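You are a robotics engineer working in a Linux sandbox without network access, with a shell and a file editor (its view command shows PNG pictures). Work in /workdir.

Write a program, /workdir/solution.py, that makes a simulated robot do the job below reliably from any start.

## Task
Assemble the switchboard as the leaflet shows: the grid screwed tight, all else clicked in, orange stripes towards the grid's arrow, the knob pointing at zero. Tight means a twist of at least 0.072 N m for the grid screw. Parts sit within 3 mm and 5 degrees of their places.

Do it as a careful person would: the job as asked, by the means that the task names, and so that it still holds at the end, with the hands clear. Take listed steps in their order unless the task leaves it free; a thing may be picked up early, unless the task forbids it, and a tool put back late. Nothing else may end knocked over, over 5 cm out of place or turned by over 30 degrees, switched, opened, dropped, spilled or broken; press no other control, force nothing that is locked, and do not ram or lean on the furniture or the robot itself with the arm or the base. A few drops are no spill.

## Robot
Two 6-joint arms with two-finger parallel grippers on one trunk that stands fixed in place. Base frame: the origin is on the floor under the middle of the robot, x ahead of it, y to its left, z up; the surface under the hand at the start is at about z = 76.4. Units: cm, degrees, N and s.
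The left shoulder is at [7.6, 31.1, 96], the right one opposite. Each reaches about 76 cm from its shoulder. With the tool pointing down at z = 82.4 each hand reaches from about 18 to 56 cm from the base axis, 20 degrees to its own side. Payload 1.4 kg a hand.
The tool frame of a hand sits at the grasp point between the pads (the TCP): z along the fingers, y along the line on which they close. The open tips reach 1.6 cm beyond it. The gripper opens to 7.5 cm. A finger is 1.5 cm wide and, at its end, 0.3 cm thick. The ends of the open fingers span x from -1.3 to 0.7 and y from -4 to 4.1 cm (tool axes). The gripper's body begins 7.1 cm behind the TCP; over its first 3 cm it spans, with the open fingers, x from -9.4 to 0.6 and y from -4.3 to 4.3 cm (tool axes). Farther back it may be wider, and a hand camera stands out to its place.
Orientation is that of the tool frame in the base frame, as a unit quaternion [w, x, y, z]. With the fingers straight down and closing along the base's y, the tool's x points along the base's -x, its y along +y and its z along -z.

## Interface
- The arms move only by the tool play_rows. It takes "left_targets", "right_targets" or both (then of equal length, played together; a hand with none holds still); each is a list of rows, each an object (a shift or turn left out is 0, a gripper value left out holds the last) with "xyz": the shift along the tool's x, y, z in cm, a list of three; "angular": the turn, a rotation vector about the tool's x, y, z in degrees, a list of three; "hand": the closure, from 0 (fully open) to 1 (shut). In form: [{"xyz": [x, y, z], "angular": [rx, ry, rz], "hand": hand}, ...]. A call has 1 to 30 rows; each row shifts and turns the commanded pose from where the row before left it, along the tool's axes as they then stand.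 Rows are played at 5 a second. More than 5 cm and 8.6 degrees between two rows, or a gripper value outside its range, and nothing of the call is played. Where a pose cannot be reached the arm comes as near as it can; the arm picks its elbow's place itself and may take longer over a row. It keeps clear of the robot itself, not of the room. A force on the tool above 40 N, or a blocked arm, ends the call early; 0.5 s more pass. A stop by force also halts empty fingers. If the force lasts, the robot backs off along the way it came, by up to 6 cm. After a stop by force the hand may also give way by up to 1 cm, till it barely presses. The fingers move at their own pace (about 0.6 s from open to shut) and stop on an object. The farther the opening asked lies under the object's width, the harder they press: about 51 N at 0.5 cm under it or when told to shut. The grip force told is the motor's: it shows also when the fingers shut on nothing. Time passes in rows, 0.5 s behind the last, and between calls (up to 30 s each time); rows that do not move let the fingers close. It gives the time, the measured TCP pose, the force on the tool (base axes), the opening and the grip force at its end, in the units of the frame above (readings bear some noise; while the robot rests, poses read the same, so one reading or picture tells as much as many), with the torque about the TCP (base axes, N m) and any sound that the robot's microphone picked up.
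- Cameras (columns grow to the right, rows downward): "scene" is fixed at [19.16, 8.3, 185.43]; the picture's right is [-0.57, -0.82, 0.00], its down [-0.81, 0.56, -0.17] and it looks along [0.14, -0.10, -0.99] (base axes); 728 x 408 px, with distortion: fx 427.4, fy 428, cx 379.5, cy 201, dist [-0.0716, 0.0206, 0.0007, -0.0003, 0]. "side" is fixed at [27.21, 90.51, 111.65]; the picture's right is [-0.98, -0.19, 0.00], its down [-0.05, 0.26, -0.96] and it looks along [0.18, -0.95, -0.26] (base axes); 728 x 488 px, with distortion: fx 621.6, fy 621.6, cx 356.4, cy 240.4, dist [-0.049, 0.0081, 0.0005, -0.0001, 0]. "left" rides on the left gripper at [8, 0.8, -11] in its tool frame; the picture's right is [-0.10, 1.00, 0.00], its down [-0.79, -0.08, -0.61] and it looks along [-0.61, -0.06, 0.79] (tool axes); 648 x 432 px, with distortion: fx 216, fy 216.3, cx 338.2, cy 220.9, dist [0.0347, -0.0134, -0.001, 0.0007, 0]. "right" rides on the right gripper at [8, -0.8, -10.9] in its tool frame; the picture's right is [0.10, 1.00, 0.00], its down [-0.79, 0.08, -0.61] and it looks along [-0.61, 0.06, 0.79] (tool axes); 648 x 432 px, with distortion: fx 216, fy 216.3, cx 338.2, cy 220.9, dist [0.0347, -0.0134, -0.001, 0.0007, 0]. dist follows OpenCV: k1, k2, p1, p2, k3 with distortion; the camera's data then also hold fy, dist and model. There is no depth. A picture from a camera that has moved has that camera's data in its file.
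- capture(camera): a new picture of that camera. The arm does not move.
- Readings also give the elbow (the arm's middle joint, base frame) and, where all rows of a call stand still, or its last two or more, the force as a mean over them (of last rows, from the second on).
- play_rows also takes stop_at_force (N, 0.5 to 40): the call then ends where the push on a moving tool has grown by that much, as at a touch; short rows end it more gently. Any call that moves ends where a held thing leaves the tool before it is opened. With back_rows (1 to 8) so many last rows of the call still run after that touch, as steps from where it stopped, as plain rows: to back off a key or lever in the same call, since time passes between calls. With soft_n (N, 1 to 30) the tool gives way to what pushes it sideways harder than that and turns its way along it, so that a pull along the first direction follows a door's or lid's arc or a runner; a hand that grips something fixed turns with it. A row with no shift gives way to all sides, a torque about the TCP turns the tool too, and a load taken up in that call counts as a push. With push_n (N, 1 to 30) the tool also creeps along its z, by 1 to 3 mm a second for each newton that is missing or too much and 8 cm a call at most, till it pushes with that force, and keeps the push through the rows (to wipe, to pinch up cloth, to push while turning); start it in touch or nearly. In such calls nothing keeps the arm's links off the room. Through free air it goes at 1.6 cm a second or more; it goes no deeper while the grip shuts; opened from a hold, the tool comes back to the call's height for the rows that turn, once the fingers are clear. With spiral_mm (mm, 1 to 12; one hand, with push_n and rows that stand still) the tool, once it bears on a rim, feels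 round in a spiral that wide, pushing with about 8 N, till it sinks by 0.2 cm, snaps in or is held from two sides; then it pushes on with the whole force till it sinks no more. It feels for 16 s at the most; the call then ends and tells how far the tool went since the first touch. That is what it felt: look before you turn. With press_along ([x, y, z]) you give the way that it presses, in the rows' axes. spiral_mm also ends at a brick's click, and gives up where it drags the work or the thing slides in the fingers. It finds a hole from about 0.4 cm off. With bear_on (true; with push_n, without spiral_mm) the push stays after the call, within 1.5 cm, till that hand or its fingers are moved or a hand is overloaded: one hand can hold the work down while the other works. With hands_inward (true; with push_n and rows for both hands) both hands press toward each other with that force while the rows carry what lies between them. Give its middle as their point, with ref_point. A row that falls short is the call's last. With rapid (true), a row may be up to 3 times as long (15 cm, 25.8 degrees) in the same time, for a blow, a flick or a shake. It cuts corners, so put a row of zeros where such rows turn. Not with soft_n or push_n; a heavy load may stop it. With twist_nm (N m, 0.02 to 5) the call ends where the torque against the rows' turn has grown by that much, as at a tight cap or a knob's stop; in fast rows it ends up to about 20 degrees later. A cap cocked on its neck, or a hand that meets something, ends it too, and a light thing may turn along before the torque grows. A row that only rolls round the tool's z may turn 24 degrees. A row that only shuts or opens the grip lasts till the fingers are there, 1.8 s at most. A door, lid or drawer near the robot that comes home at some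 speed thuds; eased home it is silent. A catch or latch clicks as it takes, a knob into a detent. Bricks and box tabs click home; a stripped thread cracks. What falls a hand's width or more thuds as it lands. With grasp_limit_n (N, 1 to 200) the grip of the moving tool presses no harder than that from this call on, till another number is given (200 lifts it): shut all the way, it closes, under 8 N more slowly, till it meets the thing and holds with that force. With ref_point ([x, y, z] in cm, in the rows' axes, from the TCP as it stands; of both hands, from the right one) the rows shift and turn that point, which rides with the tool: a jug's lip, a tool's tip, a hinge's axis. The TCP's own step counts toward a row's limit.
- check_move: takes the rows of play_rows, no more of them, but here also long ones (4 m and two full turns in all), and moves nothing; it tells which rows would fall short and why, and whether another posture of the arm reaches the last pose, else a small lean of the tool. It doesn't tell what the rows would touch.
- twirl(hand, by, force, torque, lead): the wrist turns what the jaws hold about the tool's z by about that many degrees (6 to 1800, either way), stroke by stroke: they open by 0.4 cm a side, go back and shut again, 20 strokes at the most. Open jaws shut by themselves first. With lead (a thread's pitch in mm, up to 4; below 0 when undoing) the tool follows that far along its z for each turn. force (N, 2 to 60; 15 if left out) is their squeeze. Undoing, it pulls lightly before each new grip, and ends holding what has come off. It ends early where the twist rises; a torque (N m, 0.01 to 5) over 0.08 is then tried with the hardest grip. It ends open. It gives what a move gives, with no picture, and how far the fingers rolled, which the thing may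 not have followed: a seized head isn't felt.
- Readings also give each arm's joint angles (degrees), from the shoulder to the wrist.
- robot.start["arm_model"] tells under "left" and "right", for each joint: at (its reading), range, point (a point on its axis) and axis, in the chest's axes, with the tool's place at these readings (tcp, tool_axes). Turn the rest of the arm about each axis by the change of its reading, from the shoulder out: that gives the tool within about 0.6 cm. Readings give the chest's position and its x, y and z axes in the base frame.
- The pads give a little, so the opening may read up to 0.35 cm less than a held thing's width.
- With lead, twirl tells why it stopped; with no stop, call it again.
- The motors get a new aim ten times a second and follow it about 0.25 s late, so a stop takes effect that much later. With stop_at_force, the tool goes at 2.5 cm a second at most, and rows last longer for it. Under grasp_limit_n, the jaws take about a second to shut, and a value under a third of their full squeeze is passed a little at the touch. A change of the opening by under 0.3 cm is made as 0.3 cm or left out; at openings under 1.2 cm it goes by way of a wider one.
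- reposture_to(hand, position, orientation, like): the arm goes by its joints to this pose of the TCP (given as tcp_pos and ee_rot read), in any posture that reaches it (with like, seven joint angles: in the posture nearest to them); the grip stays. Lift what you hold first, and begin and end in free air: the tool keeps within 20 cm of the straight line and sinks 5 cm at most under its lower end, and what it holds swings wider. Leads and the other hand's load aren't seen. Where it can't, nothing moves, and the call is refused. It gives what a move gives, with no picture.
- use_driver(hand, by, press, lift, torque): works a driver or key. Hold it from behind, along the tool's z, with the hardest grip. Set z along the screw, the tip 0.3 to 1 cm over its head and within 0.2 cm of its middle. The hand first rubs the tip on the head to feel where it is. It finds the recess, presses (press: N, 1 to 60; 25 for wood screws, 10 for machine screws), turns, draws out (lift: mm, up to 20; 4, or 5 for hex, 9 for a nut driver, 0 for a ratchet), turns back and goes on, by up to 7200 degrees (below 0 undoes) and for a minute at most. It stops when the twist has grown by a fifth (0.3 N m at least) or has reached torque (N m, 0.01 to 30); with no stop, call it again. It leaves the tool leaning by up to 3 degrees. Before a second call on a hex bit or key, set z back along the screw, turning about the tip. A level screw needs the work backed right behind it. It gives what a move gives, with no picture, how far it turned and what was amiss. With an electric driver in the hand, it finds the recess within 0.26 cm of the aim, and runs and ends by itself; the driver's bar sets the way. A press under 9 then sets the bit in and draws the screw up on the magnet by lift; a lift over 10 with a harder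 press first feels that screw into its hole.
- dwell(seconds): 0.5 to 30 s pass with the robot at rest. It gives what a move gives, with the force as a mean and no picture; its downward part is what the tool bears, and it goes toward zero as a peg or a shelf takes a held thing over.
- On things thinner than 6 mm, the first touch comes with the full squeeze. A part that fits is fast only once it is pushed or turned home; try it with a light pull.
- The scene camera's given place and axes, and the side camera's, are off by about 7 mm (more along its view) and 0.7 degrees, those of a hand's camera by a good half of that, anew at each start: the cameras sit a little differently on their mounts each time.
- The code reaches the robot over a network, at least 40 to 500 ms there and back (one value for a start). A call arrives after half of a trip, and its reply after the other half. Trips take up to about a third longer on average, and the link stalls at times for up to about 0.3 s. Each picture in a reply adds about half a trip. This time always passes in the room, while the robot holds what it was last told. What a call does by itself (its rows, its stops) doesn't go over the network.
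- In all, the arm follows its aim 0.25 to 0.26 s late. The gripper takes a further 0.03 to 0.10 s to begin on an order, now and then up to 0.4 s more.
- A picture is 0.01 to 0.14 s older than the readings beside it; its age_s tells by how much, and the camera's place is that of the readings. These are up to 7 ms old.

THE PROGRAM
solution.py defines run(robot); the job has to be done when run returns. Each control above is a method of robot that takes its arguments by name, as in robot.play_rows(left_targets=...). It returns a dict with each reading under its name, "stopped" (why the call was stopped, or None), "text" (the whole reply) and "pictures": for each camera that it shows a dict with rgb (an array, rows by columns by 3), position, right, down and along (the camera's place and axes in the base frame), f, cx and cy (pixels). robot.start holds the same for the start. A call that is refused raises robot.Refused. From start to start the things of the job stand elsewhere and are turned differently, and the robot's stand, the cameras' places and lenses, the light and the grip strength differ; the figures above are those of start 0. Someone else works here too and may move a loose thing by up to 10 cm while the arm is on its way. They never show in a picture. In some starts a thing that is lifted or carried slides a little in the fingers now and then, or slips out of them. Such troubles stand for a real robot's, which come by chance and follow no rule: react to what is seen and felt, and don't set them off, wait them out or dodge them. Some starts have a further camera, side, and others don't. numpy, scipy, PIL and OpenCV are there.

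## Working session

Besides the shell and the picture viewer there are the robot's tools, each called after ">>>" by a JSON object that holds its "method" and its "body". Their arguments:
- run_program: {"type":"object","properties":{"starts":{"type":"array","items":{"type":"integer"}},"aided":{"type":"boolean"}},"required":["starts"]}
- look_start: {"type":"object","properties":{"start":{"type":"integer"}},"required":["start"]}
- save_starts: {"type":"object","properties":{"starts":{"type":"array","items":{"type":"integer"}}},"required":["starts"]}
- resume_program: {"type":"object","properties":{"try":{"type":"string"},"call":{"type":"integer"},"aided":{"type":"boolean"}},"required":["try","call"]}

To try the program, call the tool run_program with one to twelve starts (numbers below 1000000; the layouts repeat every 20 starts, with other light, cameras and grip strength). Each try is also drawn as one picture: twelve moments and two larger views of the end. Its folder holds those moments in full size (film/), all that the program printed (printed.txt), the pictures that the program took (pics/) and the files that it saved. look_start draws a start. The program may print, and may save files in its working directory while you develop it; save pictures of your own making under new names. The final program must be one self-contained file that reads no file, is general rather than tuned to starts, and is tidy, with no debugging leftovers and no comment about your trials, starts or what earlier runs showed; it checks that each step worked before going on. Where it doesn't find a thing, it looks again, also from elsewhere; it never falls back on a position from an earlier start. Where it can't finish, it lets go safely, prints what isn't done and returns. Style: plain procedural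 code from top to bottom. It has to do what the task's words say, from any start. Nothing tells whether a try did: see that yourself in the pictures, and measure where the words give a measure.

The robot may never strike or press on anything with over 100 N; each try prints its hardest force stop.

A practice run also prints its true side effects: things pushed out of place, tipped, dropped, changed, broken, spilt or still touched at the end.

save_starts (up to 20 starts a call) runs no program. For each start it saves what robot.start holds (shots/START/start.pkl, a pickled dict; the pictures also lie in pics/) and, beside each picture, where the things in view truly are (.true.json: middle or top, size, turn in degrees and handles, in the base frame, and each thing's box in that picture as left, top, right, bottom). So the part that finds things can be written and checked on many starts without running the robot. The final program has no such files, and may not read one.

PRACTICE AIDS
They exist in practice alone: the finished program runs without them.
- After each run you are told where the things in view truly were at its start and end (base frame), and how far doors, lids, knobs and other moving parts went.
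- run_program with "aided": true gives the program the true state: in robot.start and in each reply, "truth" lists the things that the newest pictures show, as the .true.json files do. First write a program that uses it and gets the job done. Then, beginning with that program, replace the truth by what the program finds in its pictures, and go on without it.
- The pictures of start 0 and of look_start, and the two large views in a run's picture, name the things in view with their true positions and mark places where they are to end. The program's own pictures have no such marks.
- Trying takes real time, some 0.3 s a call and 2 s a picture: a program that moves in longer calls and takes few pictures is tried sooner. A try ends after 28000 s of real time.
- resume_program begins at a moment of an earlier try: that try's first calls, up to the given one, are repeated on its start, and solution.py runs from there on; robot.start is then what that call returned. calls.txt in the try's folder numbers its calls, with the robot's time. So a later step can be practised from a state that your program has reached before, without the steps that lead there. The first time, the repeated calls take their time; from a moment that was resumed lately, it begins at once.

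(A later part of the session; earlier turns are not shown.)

```bash
cd /workdir && ./lg 013 | sed -e 's/; the commanded pose.*//'
```

```text
LIM 200 TW 0.1 g 51.3 w 0.74 dz 0.22
   pressed dz 0.17 [-0.08  0.36  4.49]
    stopped: stopped in row 26 (right hand): the torque grew by the amount asked
   turned -73.6 dz 0.21 w 0.74 load [-0.3  -0.37 -0.12  0.12  0.    2.    2.    1.  ]
       ([35.1, -3.6, 80.5], -140.0, 0) [([38.8, 3.2, 79.1], -118.0, 0)] rel -22.0
LIM 200 TW 0.12 g 50.8 w 0.72 dz 0.18
   pressed dz 0.13 [0.36 0.62 3.93]
    stopped: stopped in row 7 (right hand): the torque grew by the amount asked
   turned -16.7 dz 0.17 w 0.72 load [ 2.1   1.65  1.26  1.39  7.    3.   -1.    2.  ]
       ([35.1, -3.7, 80.5], -142.0, 0) [([38.8, 3.2, 79.1], -118.0, 0)] rel -24.0
LIM 200 TW 0.14 g 50.6 w 0.74 dz 0.18
   pressed dz 0.15 [0.84 0.95 4.61]
    stopped: stopped in row 8 (right hand): the torque grew by the amount asked
   turned -20.1 dz 0.17 w 0.72 load [ 0.9   0.8   0.76  0.38 -1.    6.    1.    2.  ]
       ([35.1, -3.7, 80.5], -145.0, 0) [([38.8, 3.2, 79.1], -118.0, 0)] rel -27.0
LIM 200 TW 0.16 g 50.6 w 0.74 dz 0.19
   pressed dz 0.15 [0.56 0.85 3.78]
    stopped: stopped in row 12 (right hand): the torque grew by the amount asked
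   turned -29.4 dz 0.17 w 0.74 load [ 2.    2.12  1.82  1.8  -1.    0.    3.    2.  ]
       ([35.0, -3.7, 80.5], -151.0, 0) [([38.9, 3.0, 79.1], -120.0, 0)] rel -31.0
LIM 200 TW 0.18 g 51.2 w 0.72 dz 0.19
   pressed dz 0.19 [0.94 0.86 4.64]
   turned -86.2 dz 0.07 w 0.72 load [ 4.3   4.29  3.82  3.89  8.   11.    7.    5.  ]
       ([34.9, -3.7, 80.5], -162.0, 0) [([39.2, 2.8, 79.1], -124.0, 0)] rel -38.0
LIM 200 TW 0.2 g 51.1 w 0.74 dz 0.15
   pressed dz 0.07 [0.09 0.6  4.11]
   turned -85.6 dz 0.07 w 0.74 load [ 6.    6.13  5.83  5.25  9.    7.   12.   10.  ]
       ([34.8, -3.7, 80.5], 179.0, 0) [([39.2, 2.8, 79.1], -124.0, 0)] rel -57.0
LIM 200 TW 0.25 g 50.9 w 0.74 dz 0.12
   pressed dz 0.06 [0.47 0.38 4.1 ]
   turned -85.8 dz 0.06 w 0.74 load [ 5.1   4.41  4.5   4.78 12.   14.    4.   11.  ]
       ([34.5, -3.6, 80.5], 172.0, 0) [([39.1, 2.7, 79.1], -127.0, 0)] rel -61.0
LIM 200 TW 0.3 g 50.3 w 0.76 dz 0.11
   pressed dz 0.01 [0.14 1.01 7.57]
   turned -86.0 dz 0.05 w 0.74 load [ 8.1   7.23  7.02  7.23  9.   12.    6.    8.  ]
       ([34.3, -3.5, 80.5], 168.0, 0) [([39.0, 2.7, 79.1], -127.0, 0)] rel -65.0
== state end call 382
```

```bash
cd /workdir; ls; wc -l src/*.py dev/*.py
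```

```text
dev
lg
pics
runs
shots
solution.py
src
start0
tab.py
tab2.py
v
  165 src/a_base.py
   93 src/b_models.py
  187 src/c_edges.py
  110 src/d_arms.py
  242 src/e_track.py
  100 src/f_moves.py
   34 dev/armfit.py
   43 dev/armfit2.py
   52 dev/ba.py
   40 dev/env.py
   20 dev/fing.py
   75 dev/fing2.py
   71 dev/kin0.py
   16 dev/ov.py
   20 dev/rect.py
   21 dev/sheet.py
   23 dev/t1.py
   27 dev/t2.py
   12 dev/t3.py
    9 dev/t4.py
   20 dev/t5.py
   33 dev/t6.py
   62 dev/xp.py
 1475 total
```

```bash
cd /workdir; cat src/a_base.py src/b_models.py
```

```text
import itertools
from types import SimpleNamespace as Record

import cv2
import numpy as np
from scipy.spatial import ConvexHull
from scipy.spatial.transform import Rotation

cv2.setNumThreads(1)
inv = np.linalg.inv
norm = np.linalg.norm
UP = np.array([0.0, 0.0, 1.0])


# ---------------------------------------------------------------- poses (cm and degrees)

def turn(vector):
    """Rotation matrix of a rotation vector."""
    return cv2.Rodrigues(np.radians(np.asarray(vector, float)))[0]


def turn_vector(matrix):
    return np.degrees(Rotation.from_matrix(matrix[:3, :3]).as_rotvec())


def pose(place=(0, 0, 0), axes=np.eye(3)):
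    result = np.eye(4)
    result[:3, :3], result[:3, 3] = axes, place
    return result


def flat(x, y, z, yaw=0.0):
    return pose((x, y, z), turn((0, 0, yaw)))


def yaw_of(frame):
    return np.degrees(np.arctan2(frame[1, 0], frame[0, 0]))


def carry(frame, points):
    return np.asarray(points) @ frame[:3, :3].T + frame[:3, 3]


def shifted(frame, shift):
    return pose(frame[:3, 3] + shift, frame[:3, :3])


def nudged(frame, twist, pivot=None):
    """The frame shifted by twist[:3] and turned by twist[3:] about the pivot, both in outer axes."""
    pivot = frame[:3, 3] if pivot is None else pivot
    spin = turn(twist[3:])
    return pose(pivot + twist[:3] + spin @ (frame[:3, 3] - pivot), spin @ frame[:3, :3])


def twist_between(a, b, point=(0, 0, 0)):
    """Shift of a point that rides on the frame, and the turn, that lead from a to b."""
    return np.r_[carry(b, point) - carry(a, point), turn_vector(b[:3, :3] @ a[:3, :3].T)]


def unit(vector):
    return vector / (norm(vector, axis=-1, keepdims=True) + 1e-12)


def angle_between(a, b):
    return np.degrees(np.arccos(np.clip(unit(np.asarray(a, float)) @ unit(np.asarray(b, float)), -1, 1)))


def wrap(angle, period=360.0):
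    return (angle + period / 2) % period - period / 2


# ---------------------------------------------------------------- solids made of convex pieces

PAINTS = dict(cloth=(178, 155, 160), wood=(160, 122, 76), white=(200, 200, 196), grey=(135, 138, 140),
              slate=(66, 68, 70), black=(44, 45, 47), orange=(205, 90, 35), red=(170, 28, 32),
              gold=(176, 148, 84), brass=(150, 105, 25), steel=(115, 115, 115), yellow=(185, 150, 45),
              hole=(22, 22, 22), paper=(180, 178, 170), other=(100, 100, 100))
PAINT = {name: index for index, name in enumerate(PAINTS)}
COLOURS = np.log(np.array(list(PAINTS.values()), float))


def piece(points, paint):
    """The convex hull of the points: its corners, face planes, edges and the faces beside each edge."""
    points = np.asarray(points, float)
    hull = ConvexHull(points)
    planes, face = np.unique(hull.equations.round(5) + 0.0, axis=0, return_inverse=True)
    edges, beside = [], []
    for a, neighbours in enumerate(hull.neighbors):
        for k, b in enumerate(neighbours):
            if a < b and face[a] != face[b]:
                start, end = points[np.delete(hull.simplices[a], k)]
                stops = np.linspace(start, end, 2 + int(norm(end - start) / 3))
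                edges += list(zip(stops[:-1], stops[1:]))
                beside += [planes[[face[a], face[b]], :3]] * (len(stops) - 1)
    return Record(corners=points[hull.vertices], planes=planes, edges=np.array(edges), beside=np.array(beside),
                  paint=PAINT[paint])


def prism(outline, z0, z1, paint):
    return piece([(x, y, z) for x, y in outline for z in (z0, z1)], paint)


def block(x0, x1, y0, y1, z0, z1, paint):
    return prism(list(itertools.product((x0, x1), (y0, y1))), z0, z1, paint)


def slab(half_x, half_y, z0, z1, paint):
    return block(-half_x, half_x, -half_y, half_y, z0, z1, paint)


def circle(x, y, radius, count=16):
    angles = np.arange(count) * 2 * np.pi / count
    radius = radius * (1 + (np.pi / count) ** 2 / 3)
    return np.c_[x + radius * np.cos(angles), y + radius * np.sin(angles)]


def disc(x, y, radius, z0, z1, paint, count=16):
    return prism(circle(x, y, radius, count), z0, z1, paint)


def rounded_bar(x0, x1, half_y, sign, inner_y, radius, z0, z1, paint):
    """The short side of a frame, with its two outer corners rounded."""
    arc = np.radians([0, 30, 60, 90])
    outline = [(x0, inner_y), (x1, inner_y)]
    for end, way in ((x0, -1), (x1, 1)):
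        outline += [(end + way * radius * (np.cos(a) - 1), half_y + radius * (np.sin(a) - 1)) for a in arc]
    return prism([(x, sign * y) for x, y in outline], z0, z1, paint)


def solid(*pieces):
    corners = np.vstack([p.corners for p in pieces])
    low, high = corners.min(0), corners.max(0)
    counts = [len(p.planes) for p in pieces]
    return Record(pieces=pieces, corners=corners, low=low, high=high, middle=(low + high) / 2,
                  radius=norm(high - low) / 2, planes=np.vstack([p.planes for p in pieces]).astype(np.float32),
                  first=np.cumsum([0] + counts[:-1]), owner=np.repeat(np.arange(len(pieces)), counts),
                  paints=np.array([p.paint for p in pieces]), edges=np.vstack([p.edges for p in pieces]),
                  beside=np.vstack([p.beside for p in pieces]))


def cast(bodies, eye, rays):
    """What each ray from the eye meets first: depth, index of the body, paint and surface normal."""
    depth, which = np.full(len(rays), np.inf), np.full(len(rays), -1)
    paint, normal = np.full(len(rays), PAINT["other"]), np.tile(UP, (len(rays), 1))
    for index, body in enumerate(bodies):
        shape, axes = body.shape, body.pose[:3, :3]
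        origin, local = (eye - body.pose[:3, 3]) @ axes, rays @ axes + 1e-9
        a, b = (shape.low - origin) / local, (shape.high - origin) / local
        near, far = np.minimum(a, b).max(1), np.maximum(a, b).min(1)
        some = np.flatnonzero((near <= far) & (far > 0) & (near < depth))
        if not len(some):
            continue
        slope = shape.planes[:, :3] @ local[some].T.astype(np.float32) + np.float32(1e-12)
        reach = -(shape.planes[:, :3] @ origin + shape.planes[:, 3]).astype(np.float32)[:, None] / slope
        entries = np.where(slope < 0, reach, -np.inf)
        enter = np.maximum.reduceat(entries, shape.first)
        leave = np.minimum.reduceat(np.where(slope < 0, np.inf, reach), shape.first)
        enter[(enter > leave) | (enter <= 0)] = np.inf
        met, nearest = enter.argmin(0), enter.min(0)
        hit = nearest < depth[some]
        plane = np.where(shape.owner[:, None] == met[hit], entries[:, hit], -np.inf).argmax(0)
        some = some[hit]
        depth[some], which[some], paint[some] = nearest[hit], index, shape.paints[met[hit]]
        normal[some] = shape.planes[plane, :3] @ axes.T
    return depth, which, paint, normal


# ---------------------------------------------------------------- the kit
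# Each part's frame has its origin in the middle of its underside, x towards the arrow and z up.

TABLE_Z, BOARD_Z = 76.4, 77.3
D = dict(bx=7.75, by=9.35, bz=3.6, bw=0.35, bf=0.3, bl=0.6, blz=3.1, py=7.8, pr=0.65, pz=3.1, pz0=1.6, ph=0.26,
         gx=7.3, gy=8.9, gt=0.52, hx=0.65, hy=5.0, hz=1.28, r0=1.86, r1=5.94, sy=6.4, dv=0.1, pitch=2.6, gh=0.335, gpy=7.8, a0=6.38, a1=7.15, ay=0.75,
         mbx=2.0, mby=0.12, mbz=1.4, mz=2.7, mx=2.3, my=1.24, mwy=2.55,
         plx=8.15, ply=9.75, pt=1.75, pr0=1.58, pr1=6.25, pwy=6.55, phx=0.7, phy=5.95, pth=0.4, pz2=2.62,
         rx=2.0, ry=1.05, rz1=3.27, rz0=2.73, ox0=1.2, ox1=1.8, oy=0.75, ot=0.05,
         ix=1.2, iy=0.8, iz=3.1, fx=1.6, fy=0.7, fz=3.2, s0=1.05, s0r=0.37, s1x=-0.88, s1y=0.98, s1r=0.26,
         shr=0.3, shz=3.6, sx0=1.68, sx1=2.15, sy0=0.7, sy1=2.22, kr=1.35, kz=1.4, k0=0.2, k1=1.16, kw=0.11,
         cr=0.45, cz=1.3, cs=0.25, ct=1.6, st0=12.3, st1=14.75, sty0=-11.0, sty1=-3.0, stz=0.55, bdx=17, bdy=38)


def box_shape():
    w, X, Y, Z = D['bw'], D['bx'], D['by'], D['bz']
    pieces = [slab(7.5, 9.1, 0, D['bf'], "white")]
    for s in (-1, 1):
        pieces += [rounded_bar(-X, X, Y, s, Y - w, w, 0, Z, "white"),
                   block(s * (X - w), s * X, w - Y, Y - w, 0, Z, "white"),
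                   block(s * (X - w - D['bl']), s * (X - w), w - Y, Y - w, 0, D['blz'], "white"),
                   disc(0, s * D['py'], D['pr'], D['pz0'], D['pz'], "brass"), disc(0, s * D['py'], D['ph'], D['pz'], D['pz'] + 0.01, "hole")]
    return solid(*pieces)


def grid_shape():
    t, r0, r1, sy, py, h, X, Y = D['gt'], D['r0'], D['r1'], D['sy'], D['gpy'], D['gh'], D['gx'], D['gy']
    pieces = [slab(r0, sy, 0, t, "black"), slab(D['hx'], D['hy'], t, D['hz'], "black"),
              prism([(D['a0'], D['ay']), (D['a0'], -D['ay']), (D['a1'], 0)], t, t + 0.02, "white")]
    for s in (-1, 1):
        pieces += [rounded_bar(-X, X, Y, s, py + h, 0.4, 0, t, "black"),
                   block(s * r1, s * X, -sy, sy, 0, t, "black"),
                   block(-X, X, s * sy, s * (py - h), 0, t, "black"),
                   block(h, X, s * (py - h), s * (py + h), 0, t, "black"),
                   block(-X, -h, s * (py - h), s * (py + h), 0, t, "black")]
    for row, y in ((1, -1.5), (1, -0.5), (1, 0.5), (1, 1.5), (-1, -0.5), (-1, 0.5)):
        pieces.append(block(row * r0, row * r1, y * D['pitch'] - D['dv'], y * D['pitch'] + D['dv'], 0, t, "black"))
    return solid(*pieces)


def plate_shape():
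    t, r0, r1, wy, X, Y = D['pt'], D['pr0'], D['pr1'], D['pwy'], D['plx'], D['ply']
    u = t - D['pth']
    pieces = [slab(r0, wy, u, t, "gold"), slab(D['phx'], D['phy'], t, D['pz2'], "gold")]
    for s in (-1, 1):
        pieces += [rounded_bar(-X, X, Y, s, 9.0, 0.7, 0, t, "gold"),
                   block(s * 7.8, s * X, -9, 9, 0, t, "gold"),
                   block(s * r1, s * 7.8, -wy, wy, u, t, "gold"), block(-7.8, 7.8, s * wy, s * 9, u, t, "gold")]
    return solid(*pieces)


def module_shape(half_y, paint, *details):
    return solid(slab(D['mbx'], half_y - D['mby'], 0, D['mbz'], "slate"), slab(D['mx'], half_y, D['mbz'], D['mz'], paint), *details)


def make_shapes():
    z = D['mz']
    top = lambda x: D['rz0'] + (D['rz1'] - D['rz0']) * (x + D['rx']) / (2 * D['rx'])
    return dict(
        table=solid(block(-60, 150, -150, 150, -5, 0, "cloth")),
        board=solid(slab(D['bdx'], D['bdy'], -0.9, 0, "wood"), block(D['st0'], D['st1'], D['sty0'], D['sty1'], 0, D['stz'], "wood")),
        box=box_shape(), grid=grid_shape(), plate=plate_shape(),
        rocker=module_shape(D['my'], "white", piece([(x, y, h) for y in (-D['ry'], D['ry']) for x in (-D['rx'], D['rx']) for h in (z - 0.2, top(x))], "white"),
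                            piece([(x, y, top(x) + d) for y in (-D['oy'], D['oy']) for x in (D['ox0'], D['ox1']) for d in (0, D['ot'])], "orange")),
        indicator=module_shape(D['my'], "white", slab(D['ix'], D['iy'], z, D['iz'], "red")),
        fuse=module_shape(D['my'], "black", slab(D['fx'], D['fy'], z, D['fz'], "black")),
        socket=module_shape(D['mwy'], "white", disc(D['s0'], 0, D['s0r'], z, z + 0.01, "hole"), *[disc(D['s1x'], s * D['s1y'], D['s1r'], z, z + 0.01, "hole") for s in (-1, 1)]),
        regulator=module_shape(D['mwy'], "grey", disc(0, 0, D['shr'], z, D['shz'], "grey"), *[block(D['sx0'], D['sx1'], s * D['sy0'], s * D['sy1'], z, z + 0.03, "orange") for s in (-1, 1)]),
        knob=solid(disc(0, 0, D['kr'], 0, D['kz'], "black", 24), block(D['k0'], D['k1'], -D['kw'], D['kw'], D['kz'], D['kz'] + 0.02, "white")),
        screw=solid(disc(0, 0, D['cr'], D['cz'], D['ct'], "steel"), disc(0, 0, D['cs'], 0, D['cz'], "steel")),
    )


SHAPES = make_shapes()


# ---------------------------------------------------------------- the hand, in the tool's frame

FINGER_OUTLINE = np.array([(-3.6, 0, -2.78), (-2.88, 0, -1.6), (-1.74, 0, 0.17), (-1.05, 0, 0.94), (-0.44, 0, 1.61),
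                           (0.58, 0.01, 1.62), (0.79, 0.19, 1.36), (0.81, 0.66, -1.4), (0.85, 1.87, -4.35)])


def finger_shape(side):
    tip = [(0.75, 0, 1.62), (0.75, 0.18, 1.5), (-0.44, 0, 1.62), (-0.44, 0.18, 1.5), (-1.74, 0, 0.17)]
    waist = [(0.82, 0, -1.4), (0.82, 0.66, -1.4), (-2.75, 0, -1.4), (-2.75, 0.66, -1.4)]
    heel = [(0.9, 0, -6.3), (0.9, 2.75, -6.3), (-5.8, 0, -6.3), (-5.8, 2.75, -6.3)]
    return solid(*[piece(np.multiply(points, (1, side, 1)), "black") for points in (tip + waist, waist + heel)])


FINGERS = [finger_shape(1), finger_shape(-1)]
PALM = solid(block(-9.6, 1.0, -5.0, 5.0, -9.5, -6.0, "black"), disc(-4.4, 0, 3.1, -20, -9.5, "black"))
```

```bash
cd /workdir; cat src/c_edges.py src/d_arms.py
```

```text
# ---------------------------------------------------------------- fitting solids to the edges in a picture

GAMMA = 1.6


def make_view(picture):
    axes = np.array([picture["right"], picture["down"], picture["along"]], float).T
    u, _, v = np.linalg.svd(axes)
    return Record(rgb=np.asarray(picture["rgb"], np.float32), pose=pose(picture["position"], u @ v),
                  focal=np.array([picture["f"], picture.get("fy", picture["f"])]),
                  centre=np.array([picture["cx"], picture["cy"]]),
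                  dist=np.array(picture.get("dist", np.zeros(5)), float))


def pixels(view, local):
    """Where points, given in the camera's frame, show in the picture."""
    xy = np.clip(local[..., :2] / np.maximum(local[..., 2:], 0.5), -2, 2)
    x, y = xy[..., 0], xy[..., 1]
    k1, k2, p1, p2, k3 = view.dist
    r2 = x * x + y * y
    near = np.minimum(r2, 4.0)
    bend = 1 + near * (k1 + near * (k2 + near * k3))
    return view.centre + view.focal * np.stack([x * bend + 2 * p1 * x * y + p2 * (r2 + 2 * x * x),
                                                y * bend + 2 * p2 * x * y + p1 * (r2 + 2 * y * y)], -1)


def project(view, points):
    return pixels(view, carry(inv(view.pose), points))


def sight_lines(view, spots):
    matrix = np.array([[view.focal[0], 0, view.centre[0]], [0, view.focal[1], view.centre[1]], [0, 0, 1]])
    xy = cv2.undistortPoints(np.asarray(spots, float).reshape(-1, 1, 2), matrix, view.dist)[:, 0]
    return np.c_[xy, np.ones(len(xy))] @ view.pose[:3, :3].T


def in_picture(view, local, margin=3):
    spots = pixels(view, local)
    size = np.array(view.rgb.shape[1::-1])
    return (local[..., 2] > 2) & ((spots > margin) & (spots < size - 1 - margin)).all(-1)


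def sample(image, spots):
    spots = spots.astype(np.float32)
    return cv2.remap(image, spots[..., 0], spots[..., 1], cv2.INTER_LINEAR, borderMode=cv2.BORDER_REPLICATE)


def stress_hue(change):
    """Colour changes with their hue part enlarged, since shadows leave that part alone."""
    mean = change.mean(-1, keepdims=True)
    return (mean + 2.2 * (change - mean)) / np.sqrt(3)


def edge_points(view, bodies, others, spacing):
    """Points along those edges of the bodies that should show, with the colour step expected across each."""
    eye, found = view.pose[:3, 3], []
    for index, body in enumerate(bodies):
        shape, to_camera = body.shape, inv(view.pose) @ body.pose
        facing = np.einsum("eij,ej->ei", shape.beside, carry(inv(body.pose), eye) - shape.edges[:, 0]) > 0
        crease = (shape.beside[:, 0] * shape.beside[:, 1]).sum(1) < 0.75
        edges = shape.edges[(facing[:, 0] != facing[:, 1]) | (facing.all(1) & crease)]
        ends = carry(to_camera, edges)
        shown = in_picture(view, ends).any(1) & (ends[..., 2] > 2).all(1)
        if not shown.any():
            continue
        edges, ends = edges[shown], ends[shown]
        length = norm(np.diff(pixels(view, ends), axis=1)[:, 0], axis=1) + 1e-6
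        total = np.cumsum(length)
        step = min(spacing, max(1.5, total[-1] / 150))
        stops = np.arange(step / 2, total[-1], step)
        at = np.searchsorted(total, stops)
        way = edges[at, 1] - edges[at, 0]
        found.append(np.c_[np.full(len(at), index), edges[at, 1] - way * ((total[at] - stops) / length[at])[:, None],
                           unit(way)])
    found = np.vstack(found + [np.zeros((0, 7))])
    marks = Record(body=found[:, 0].astype(int), point=found[:, 1:4], way=found[:, 4:])
    local, _, across = place_marks(view, bodies, marks)
    offsets = np.array([-2.2, -0.5, 0.5, 2.2])[:, None, None] * np.c_[across / view.focal, np.zeros(len(local))]
    rays = (local / local[:, 2:] + offsets).reshape(-1, 3) @ view.pose[:3, :3].T
    depth, which, paint, normal = cast(bodies + others, eye, rays)
    depth, which, paint = depth.reshape(4, -1), which.reshape(4, -1), paint.reshape(4, -1)
    colour = COLOURS[paint] + np.log(np.interp(normal[:, 2], (-1, 0, 1), (0.35, 0.62, 1))).reshape(4, -1, 1)
    steps = stress_hue(np.diff(colour, axis=0))
    size = norm(steps, axis=2)
    slack = 0.1 + local[:, 2] * 3 / view.focal[0]
    own = ((which[1:3] == marks.body) & (np.abs(depth[1:3] - local[:, 2]) < slack)).any(0)
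    good = (own & (depth[1:3].min(0) > local[:, 2] - slack) & in_picture(view, local) & (size[1] > 0.22)
            & (np.maximum(size[0], size[2]) < 0.7 * size[1]) & (paint != PAINT["other"]).all(0))
    return Record(body=marks.body[good], point=marks.point[good], way=marks.way[good], step=steps[1][good])


def place_marks(view, bodies, marks):
    """Edge points in the camera's frame and in the picture, and the picture's direction across their edges."""
    frames = (inv(view.pose) @ np.array([body.pose for body in bodies]))[marks.body]
    local = np.einsum("nij,nj->ni", frames[:, :3, :3], marks.point) + frames[:, :3, 3]
    spots = pixels(view, local)
    along = unit(pixels(view, local + 0.02 * np.einsum("nij,nj->ni", frames[:, :3, :3], marks.way)) - spots)
    return local, spots, np.c_[-along[:, 1], along[:, 0]]


def edge_responses(view, spots, across, step, reach):
    """How well each place within reach across each edge shows the expected step, and the peaks' exact places."""
    along = np.c_[across[:, 1], -across[:, 0]]
    line = spots[:, None] + np.arange(-reach - 2, reach + 3)[:, None] * across[:, None]
    profile = (sum(sample(view.rgb, line + k * along[:, None]) for k in (-1.2, 0, 1.2)) / 3 + 10) ** GAMMA
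    change = profile[:, 2:] - profile[:, :-2]
    weight = stress_hue(unit(step))[:, None] / ((profile[:, 3:-1] + profile[:, 1:-3]) * GAMMA / 2)
    before, here, after = ((change[:, k:k + 2 * reach + 1] * weight).sum(2) for k in range(3))
    peak = (here >= before) & (here > after)
    exact = np.arange(-reach, reach + 1) + np.where(peak, (after - before) / (2 * (2 * here - before - after) + 1e-9), 0)
    strength = np.clip(here / (0.3 * np.minimum(norm(step, axis=1), 1.0)[:, None] + 0.04), 0, 1.5)
    return strength, peak, exact


def mark_slopes(view, local, across, pivot):
    """Pixels that each edge point moves across its edge for each cm and degree that its body moves."""
    scaled = across * view.focal / local[:, 2:]
    shift = np.c_[scaled, -(scaled * local[:, :2]).sum(1) / local[:, 2]] @ view.pose[:3, :3].T
    return np.c_[shift, np.radians(np.cross(carry(view.pose, local) - pivot, shift))]


def middle_of(body):
    return carry(body.pose, body.shape.middle)


def rough_twist(view, bodies, others, doubt, pivot, reach):
    """The common move of the bodies, drawn from its doubt, that brings most of their edges onto the picture's."""
    marks = edge_points(view, bodies, others, 9)
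    if len(marks.body) < 8:
        return np.zeros(6)
    local, spots, across = place_marks(view, bodies, marks)
    strength, peak, _ = edge_responses(view, spots, across, marks.step, reach)
    strength = (np.minimum(strength, 1) * peak).astype(np.float32)
    slopes = mark_slopes(view, local, across, pivot)
    rows = np.arange(len(spots))[:, None] * (2 * reach + 1) + reach
    random, mean, spread = np.random.default_rng(0), np.zeros(6), np.diag(doubt)
    for blur in np.geomspace(max(reach / 7, 1.2), 1.0, 4):
        soft = np.max([np.roll(strength, k, 1) * np.exp(-0.5 * (k / blur) ** 2)
                       for k in range(-int(2.5 * blur), int(2.5 * blur) + 1)], axis=0)
        soft[:, [0, -1]] = 0
        twists = mean + np.vstack([np.zeros(6), random.normal(size=(1200, 6)) @ spread.T])
        score = soft.ravel()[rows + np.clip(np.rint(slopes @ twists.T), -reach, reach).astype(int)].mean(0)
        best = twists[np.argsort(0.004 * ((twists / doubt) ** 2).sum(1) - score)[:25]]
        mean = best[0]
        spread = np.linalg.cholesky(0.6 * np.cov(best.T) + np.diag((0.02 * doubt) ** 2))
    return mean


def fit_edges(view, bodies, others, doubts, camera_doubt=None, pivot=None, reach=4, spacing=5):
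    """Move the bodies, and the camera, within their doubts till their edges lie on the picture's.

    A doubt is six standard deviations of a twist, or a 6 x 6 square root of its covariance.
    Returns for each body how many edge points should show and which share of them was found."""
    roots = [np.diag(d) if np.ndim(d) == 1 else d for d in list(doubts) + [np.zeros(6) if camera_doubt is None else camera_doubt]]
    starts, pivots = [b.pose for b in bodies] + [view.pose], [middle_of(b) for b in bodies] + [pivot]
    state, count = np.zeros((len(roots), 6)), len(bodies)
    for reach_now, scale in ((reach, reach / 2.5), (max(2, reach // 2), max(0.7, reach / 5)), (2, 0.5)):
        if reach_now != 2 or scale != 0.5 or reach > 3:
            marks = edge_points(view, bodies, others, spacing)
        if len(marks.body) < 4:
            return np.zeros(count, int), np.zeros(count)
        local, spots, across = place_marks(view, bodies, marks)
        strength, peak, exact = edge_responses(view, spots, across, marks.step, reach_now)
        rows = np.arange(len(spots))
        slopes = np.zeros((len(spots), len(roots), 6))
        for index in range(count):
            mine = marks.body == index
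            slopes[mine, index] = mark_slopes(view, local[mine], across[mine], pivots[index] + (roots[index] @ state[index])[:3]) @ roots[index]
        if camera_doubt is not None:
            slopes[:, -1] = -mark_slopes(view, local, across, pivot + (roots[-1] @ state[-1])[:3]) @ roots[-1]
        slopes, change = slopes.reshape(len(spots), -1), np.zeros(state.size)
        for _ in range(6):
            miss = exact - (slopes @ change)[:, None]
            chosen = (peak * strength / (1 + (miss / (1.5 * scale)) ** 2)).argmax(1)
            miss, sure = miss[rows, chosen], np.minimum((peak * strength)[rows, chosen], 1)
            weight = sure ** 2 / (1 + (miss / scale) ** 2) ** 2 / 0.8 ** 2
            normal = slopes.T @ (slopes * weight[:, None]) + np.eye(state.size)
            change += np.linalg.solve(normal, slopes.T @ (weight * miss) - state.ravel() - change)
        state += change.reshape(-1, 6)
        for index, frame in enumerate(bodies + [view]):
            frame.pose = nudged(starts[index], roots[index] @ state[index], pivots[index])
    found = (np.abs(miss) < 0.9) & (sure > 0.35)
    shown = np.bincount(marks.body, minlength=count)
    view.fit = Record(marks=marks, miss=miss, sure=sure, found=found, weight=weight, slopes=slopes, normal=normal, roots=roots)
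    return shown, np.bincount(marks.body, found, count) / np.maximum(shown, 1)


# ---------------------------------------------------------------- the arms' geometry
# Joints: swivel, shoulder, elbow, wrist pitch, wrist lean and roll, all in degrees.

SHOULDER_OUT, UPPER_ARM, FOREARM, ELBOW_KINK, WRIST = 2.0, 26.4, 25.24, 13.75, 7.39
WRIST_TO_TCP = np.array([4.4, 0.0, 16.64])
JOINT_LIMITS = np.array([[-148, -88, 2, -88, -88, -118], [173, 118, 175, 88, 88, 118]], float)
DOWN = np.diag([-1.0, 1.0, -1.0])

# What the motors cannot tell: joint offsets, the arm's footing, sag, a rest that changes as the arm moves,
# and how the camera sits on the hand.
ERROR_MEAN = np.r_[0, 0.7, 0.6, 0, 0, 0, 0, 0, 0.2, 0, -1.0, 0, 0.25, -0.1, 0.05, 0.7, -0.6, np.zeros(12)]
ERROR_DOUBT = np.r_[0.7, 0.5, 0.6, 2.2, 1.8, 3.0, 0.9, 0.6, 0.3, 0.25, 0.3, 0.4, 0.3, 0.3, 0.3, 0.3, 0.4,
                    0.06, 0.07, 0.04, 0.13, 0.13, 0.13, np.zeros(6)]
REST, MOUNT = slice(17, 23), slice(23, 29)


def turns(axis, angles):
    """Rotation matrices about one of the three axes."""
    angles = np.radians(angles)
    result = np.zeros(np.shape(angles) + (3, 3))
    a, b = (axis + 1) % 3, (axis + 2) % 3
    result[..., axis, axis] = 1
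    result[..., a, a] = result[..., b, b] = np.cos(angles)
    result[..., b, a], result[..., a, b] = np.sin(angles), -np.sin(angles)
    return result


def poses(places, axes):
    result = np.zeros(np.broadcast_shapes(np.shape(places)[:-1], np.shape(axes)[:-2]) + (4, 4))
    result[..., :3, :3], result[..., :3, 3], result[..., 3, 3] = axes, places, 1
    return result


def pointing(place, yaw=0.0, pitch=0.0, lean=0.0):
    """A tool pose with the fingers down, its camera behind them as seen along yaw, tipped forward by pitch."""
    return poses(place, turns(2, yaw) @ turns(1, -np.asarray(pitch)) @ turns(0, lean) @ DOWN)


def link_angles(joints):
    return np.cumsum(joints[..., 1:4], -1) - (0, ELBOW_KINK, 0)


def arm_links(joints):
    """The elbow and the two wrist joints, from the shoulder."""
    angles, lengths = np.radians(link_angles(joints)), (UPPER_ARM, FOREARM, WRIST)
    out, up = SHOULDER_OUT + np.cumsum(np.sin(angles) * lengths, -1), np.cumsum(np.cos(angles) * lengths, -1)
    swivel = np.radians(joints[..., :1])
    return np.stack([out * np.cos(swivel), out * np.sin(swivel), up], -1)


def arm_pose(joints):
    axes = (turns(2, joints[..., 0]) @ turns(1, link_angles(joints)[..., 2]) @ turns(0, joints[..., 4])
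            @ turns(2, joints[..., 5]))
    return poses(arm_links(joints)[..., 2, :] + axes @ WRIST_TO_TCP, axes)


def arm_joints(tools):
    """The joints for tool poses given from the shoulder; where the arm is too short, the elbow reads below 14."""
    wrist = tools[..., :3, 3] - tools[..., :3, :3] @ WRIST_TO_TCP
    swivel = np.degrees(np.arctan2(wrist[..., 1], wrist[..., 0]))
    axes = turns(2, -swivel) @ tools[..., :3, :3]
    slope = np.arctan2(axes[..., 0, 2], axes[..., 2, 2]) % (2 * np.pi)
    out = norm(wrist[..., :2], axis=-1) - SHOULDER_OUT - WRIST * np.sin(slope)
    up = wrist[..., 2] - WRIST * np.cos(slope)
    bend = np.arccos(np.clip((out ** 2 + up ** 2 - UPPER_ARM ** 2 - FOREARM ** 2) / (2 * UPPER_ARM * FOREARM), -1, 1))
    shoulder = np.degrees(np.arctan2(out, up) - np.arctan2(FOREARM * np.sin(bend), UPPER_ARM + FOREARM * np.cos(bend)))
    elbow = np.degrees(bend) + ELBOW_KINK
    return np.stack([swivel, shoulder, elbow, np.degrees(slope) - shoulder - elbow,
                     -np.degrees(np.arcsin(np.clip(axes[..., 1, 2], -1, 1))),
                     np.degrees(np.arctan2(axes[..., 1, 0], axes[..., 1, 1]))], -1)


def joint_room(joints):
    """Degrees left to the nearest joint limit, or to the stretched elbow."""
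    room = np.minimum(joints - JOINT_LIMITS[0], JOINT_LIMITS[1] - joints).min(-1)
    return np.minimum(room, (joints[..., 2] - ELBOW_KINK - 8) / 2)


def joint_errors(error, joints):
    upper, fore, wrist = np.moveaxis(np.sin(np.radians(link_angles(joints))), -1, 0)
    a, b, c, d, e = error[12:17]
    sag = [0 * upper, a * (upper - 0.7) + b * (fore - 0.9), c * (fore - 0.9), d * wrist,
           e * np.sin(np.radians(joints[..., 4])), 0 * upper]
    return error[:6] + np.stack(sag, -1)


def true_pose(hand, joints, error=None):
    """Where the tool truly is when the motors read these joints."""
    error = hand.error if error is None else error
    tool = nudged(hand.shoulder, error[6:12]) @ arm_pose(joints + joint_errors(error, joints))
    return poses(tool[..., :3, 3] + error[17:20], turn(error[20:23]) @ tool[..., :3, :3])


def joints_for(hand, tools):
    """What the motors have to read for the tool to be truly at these poses."""
    error, tools = hand.error, np.asarray(tools)
    tools = poses(tools[..., :3, 3] - error[17:20], turn(-error[20:23]) @ tools[..., :3, :3])
    wanted = arm_joints(inv(nudged(hand.shoulder, error[6:12])) @ tools)
    joints = wanted - joint_errors(error, wanted - joint_errors(error, wanted - error[:6]))
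    return np.where(wanted[..., 2:3] < ELBOW_KINK + 1, wanted, joints)


def tool_of(hand):
    return true_pose(hand, hand.joints)


def mount_of(hand):
    return nudged(hand.mount, hand.error[MOUNT])
```

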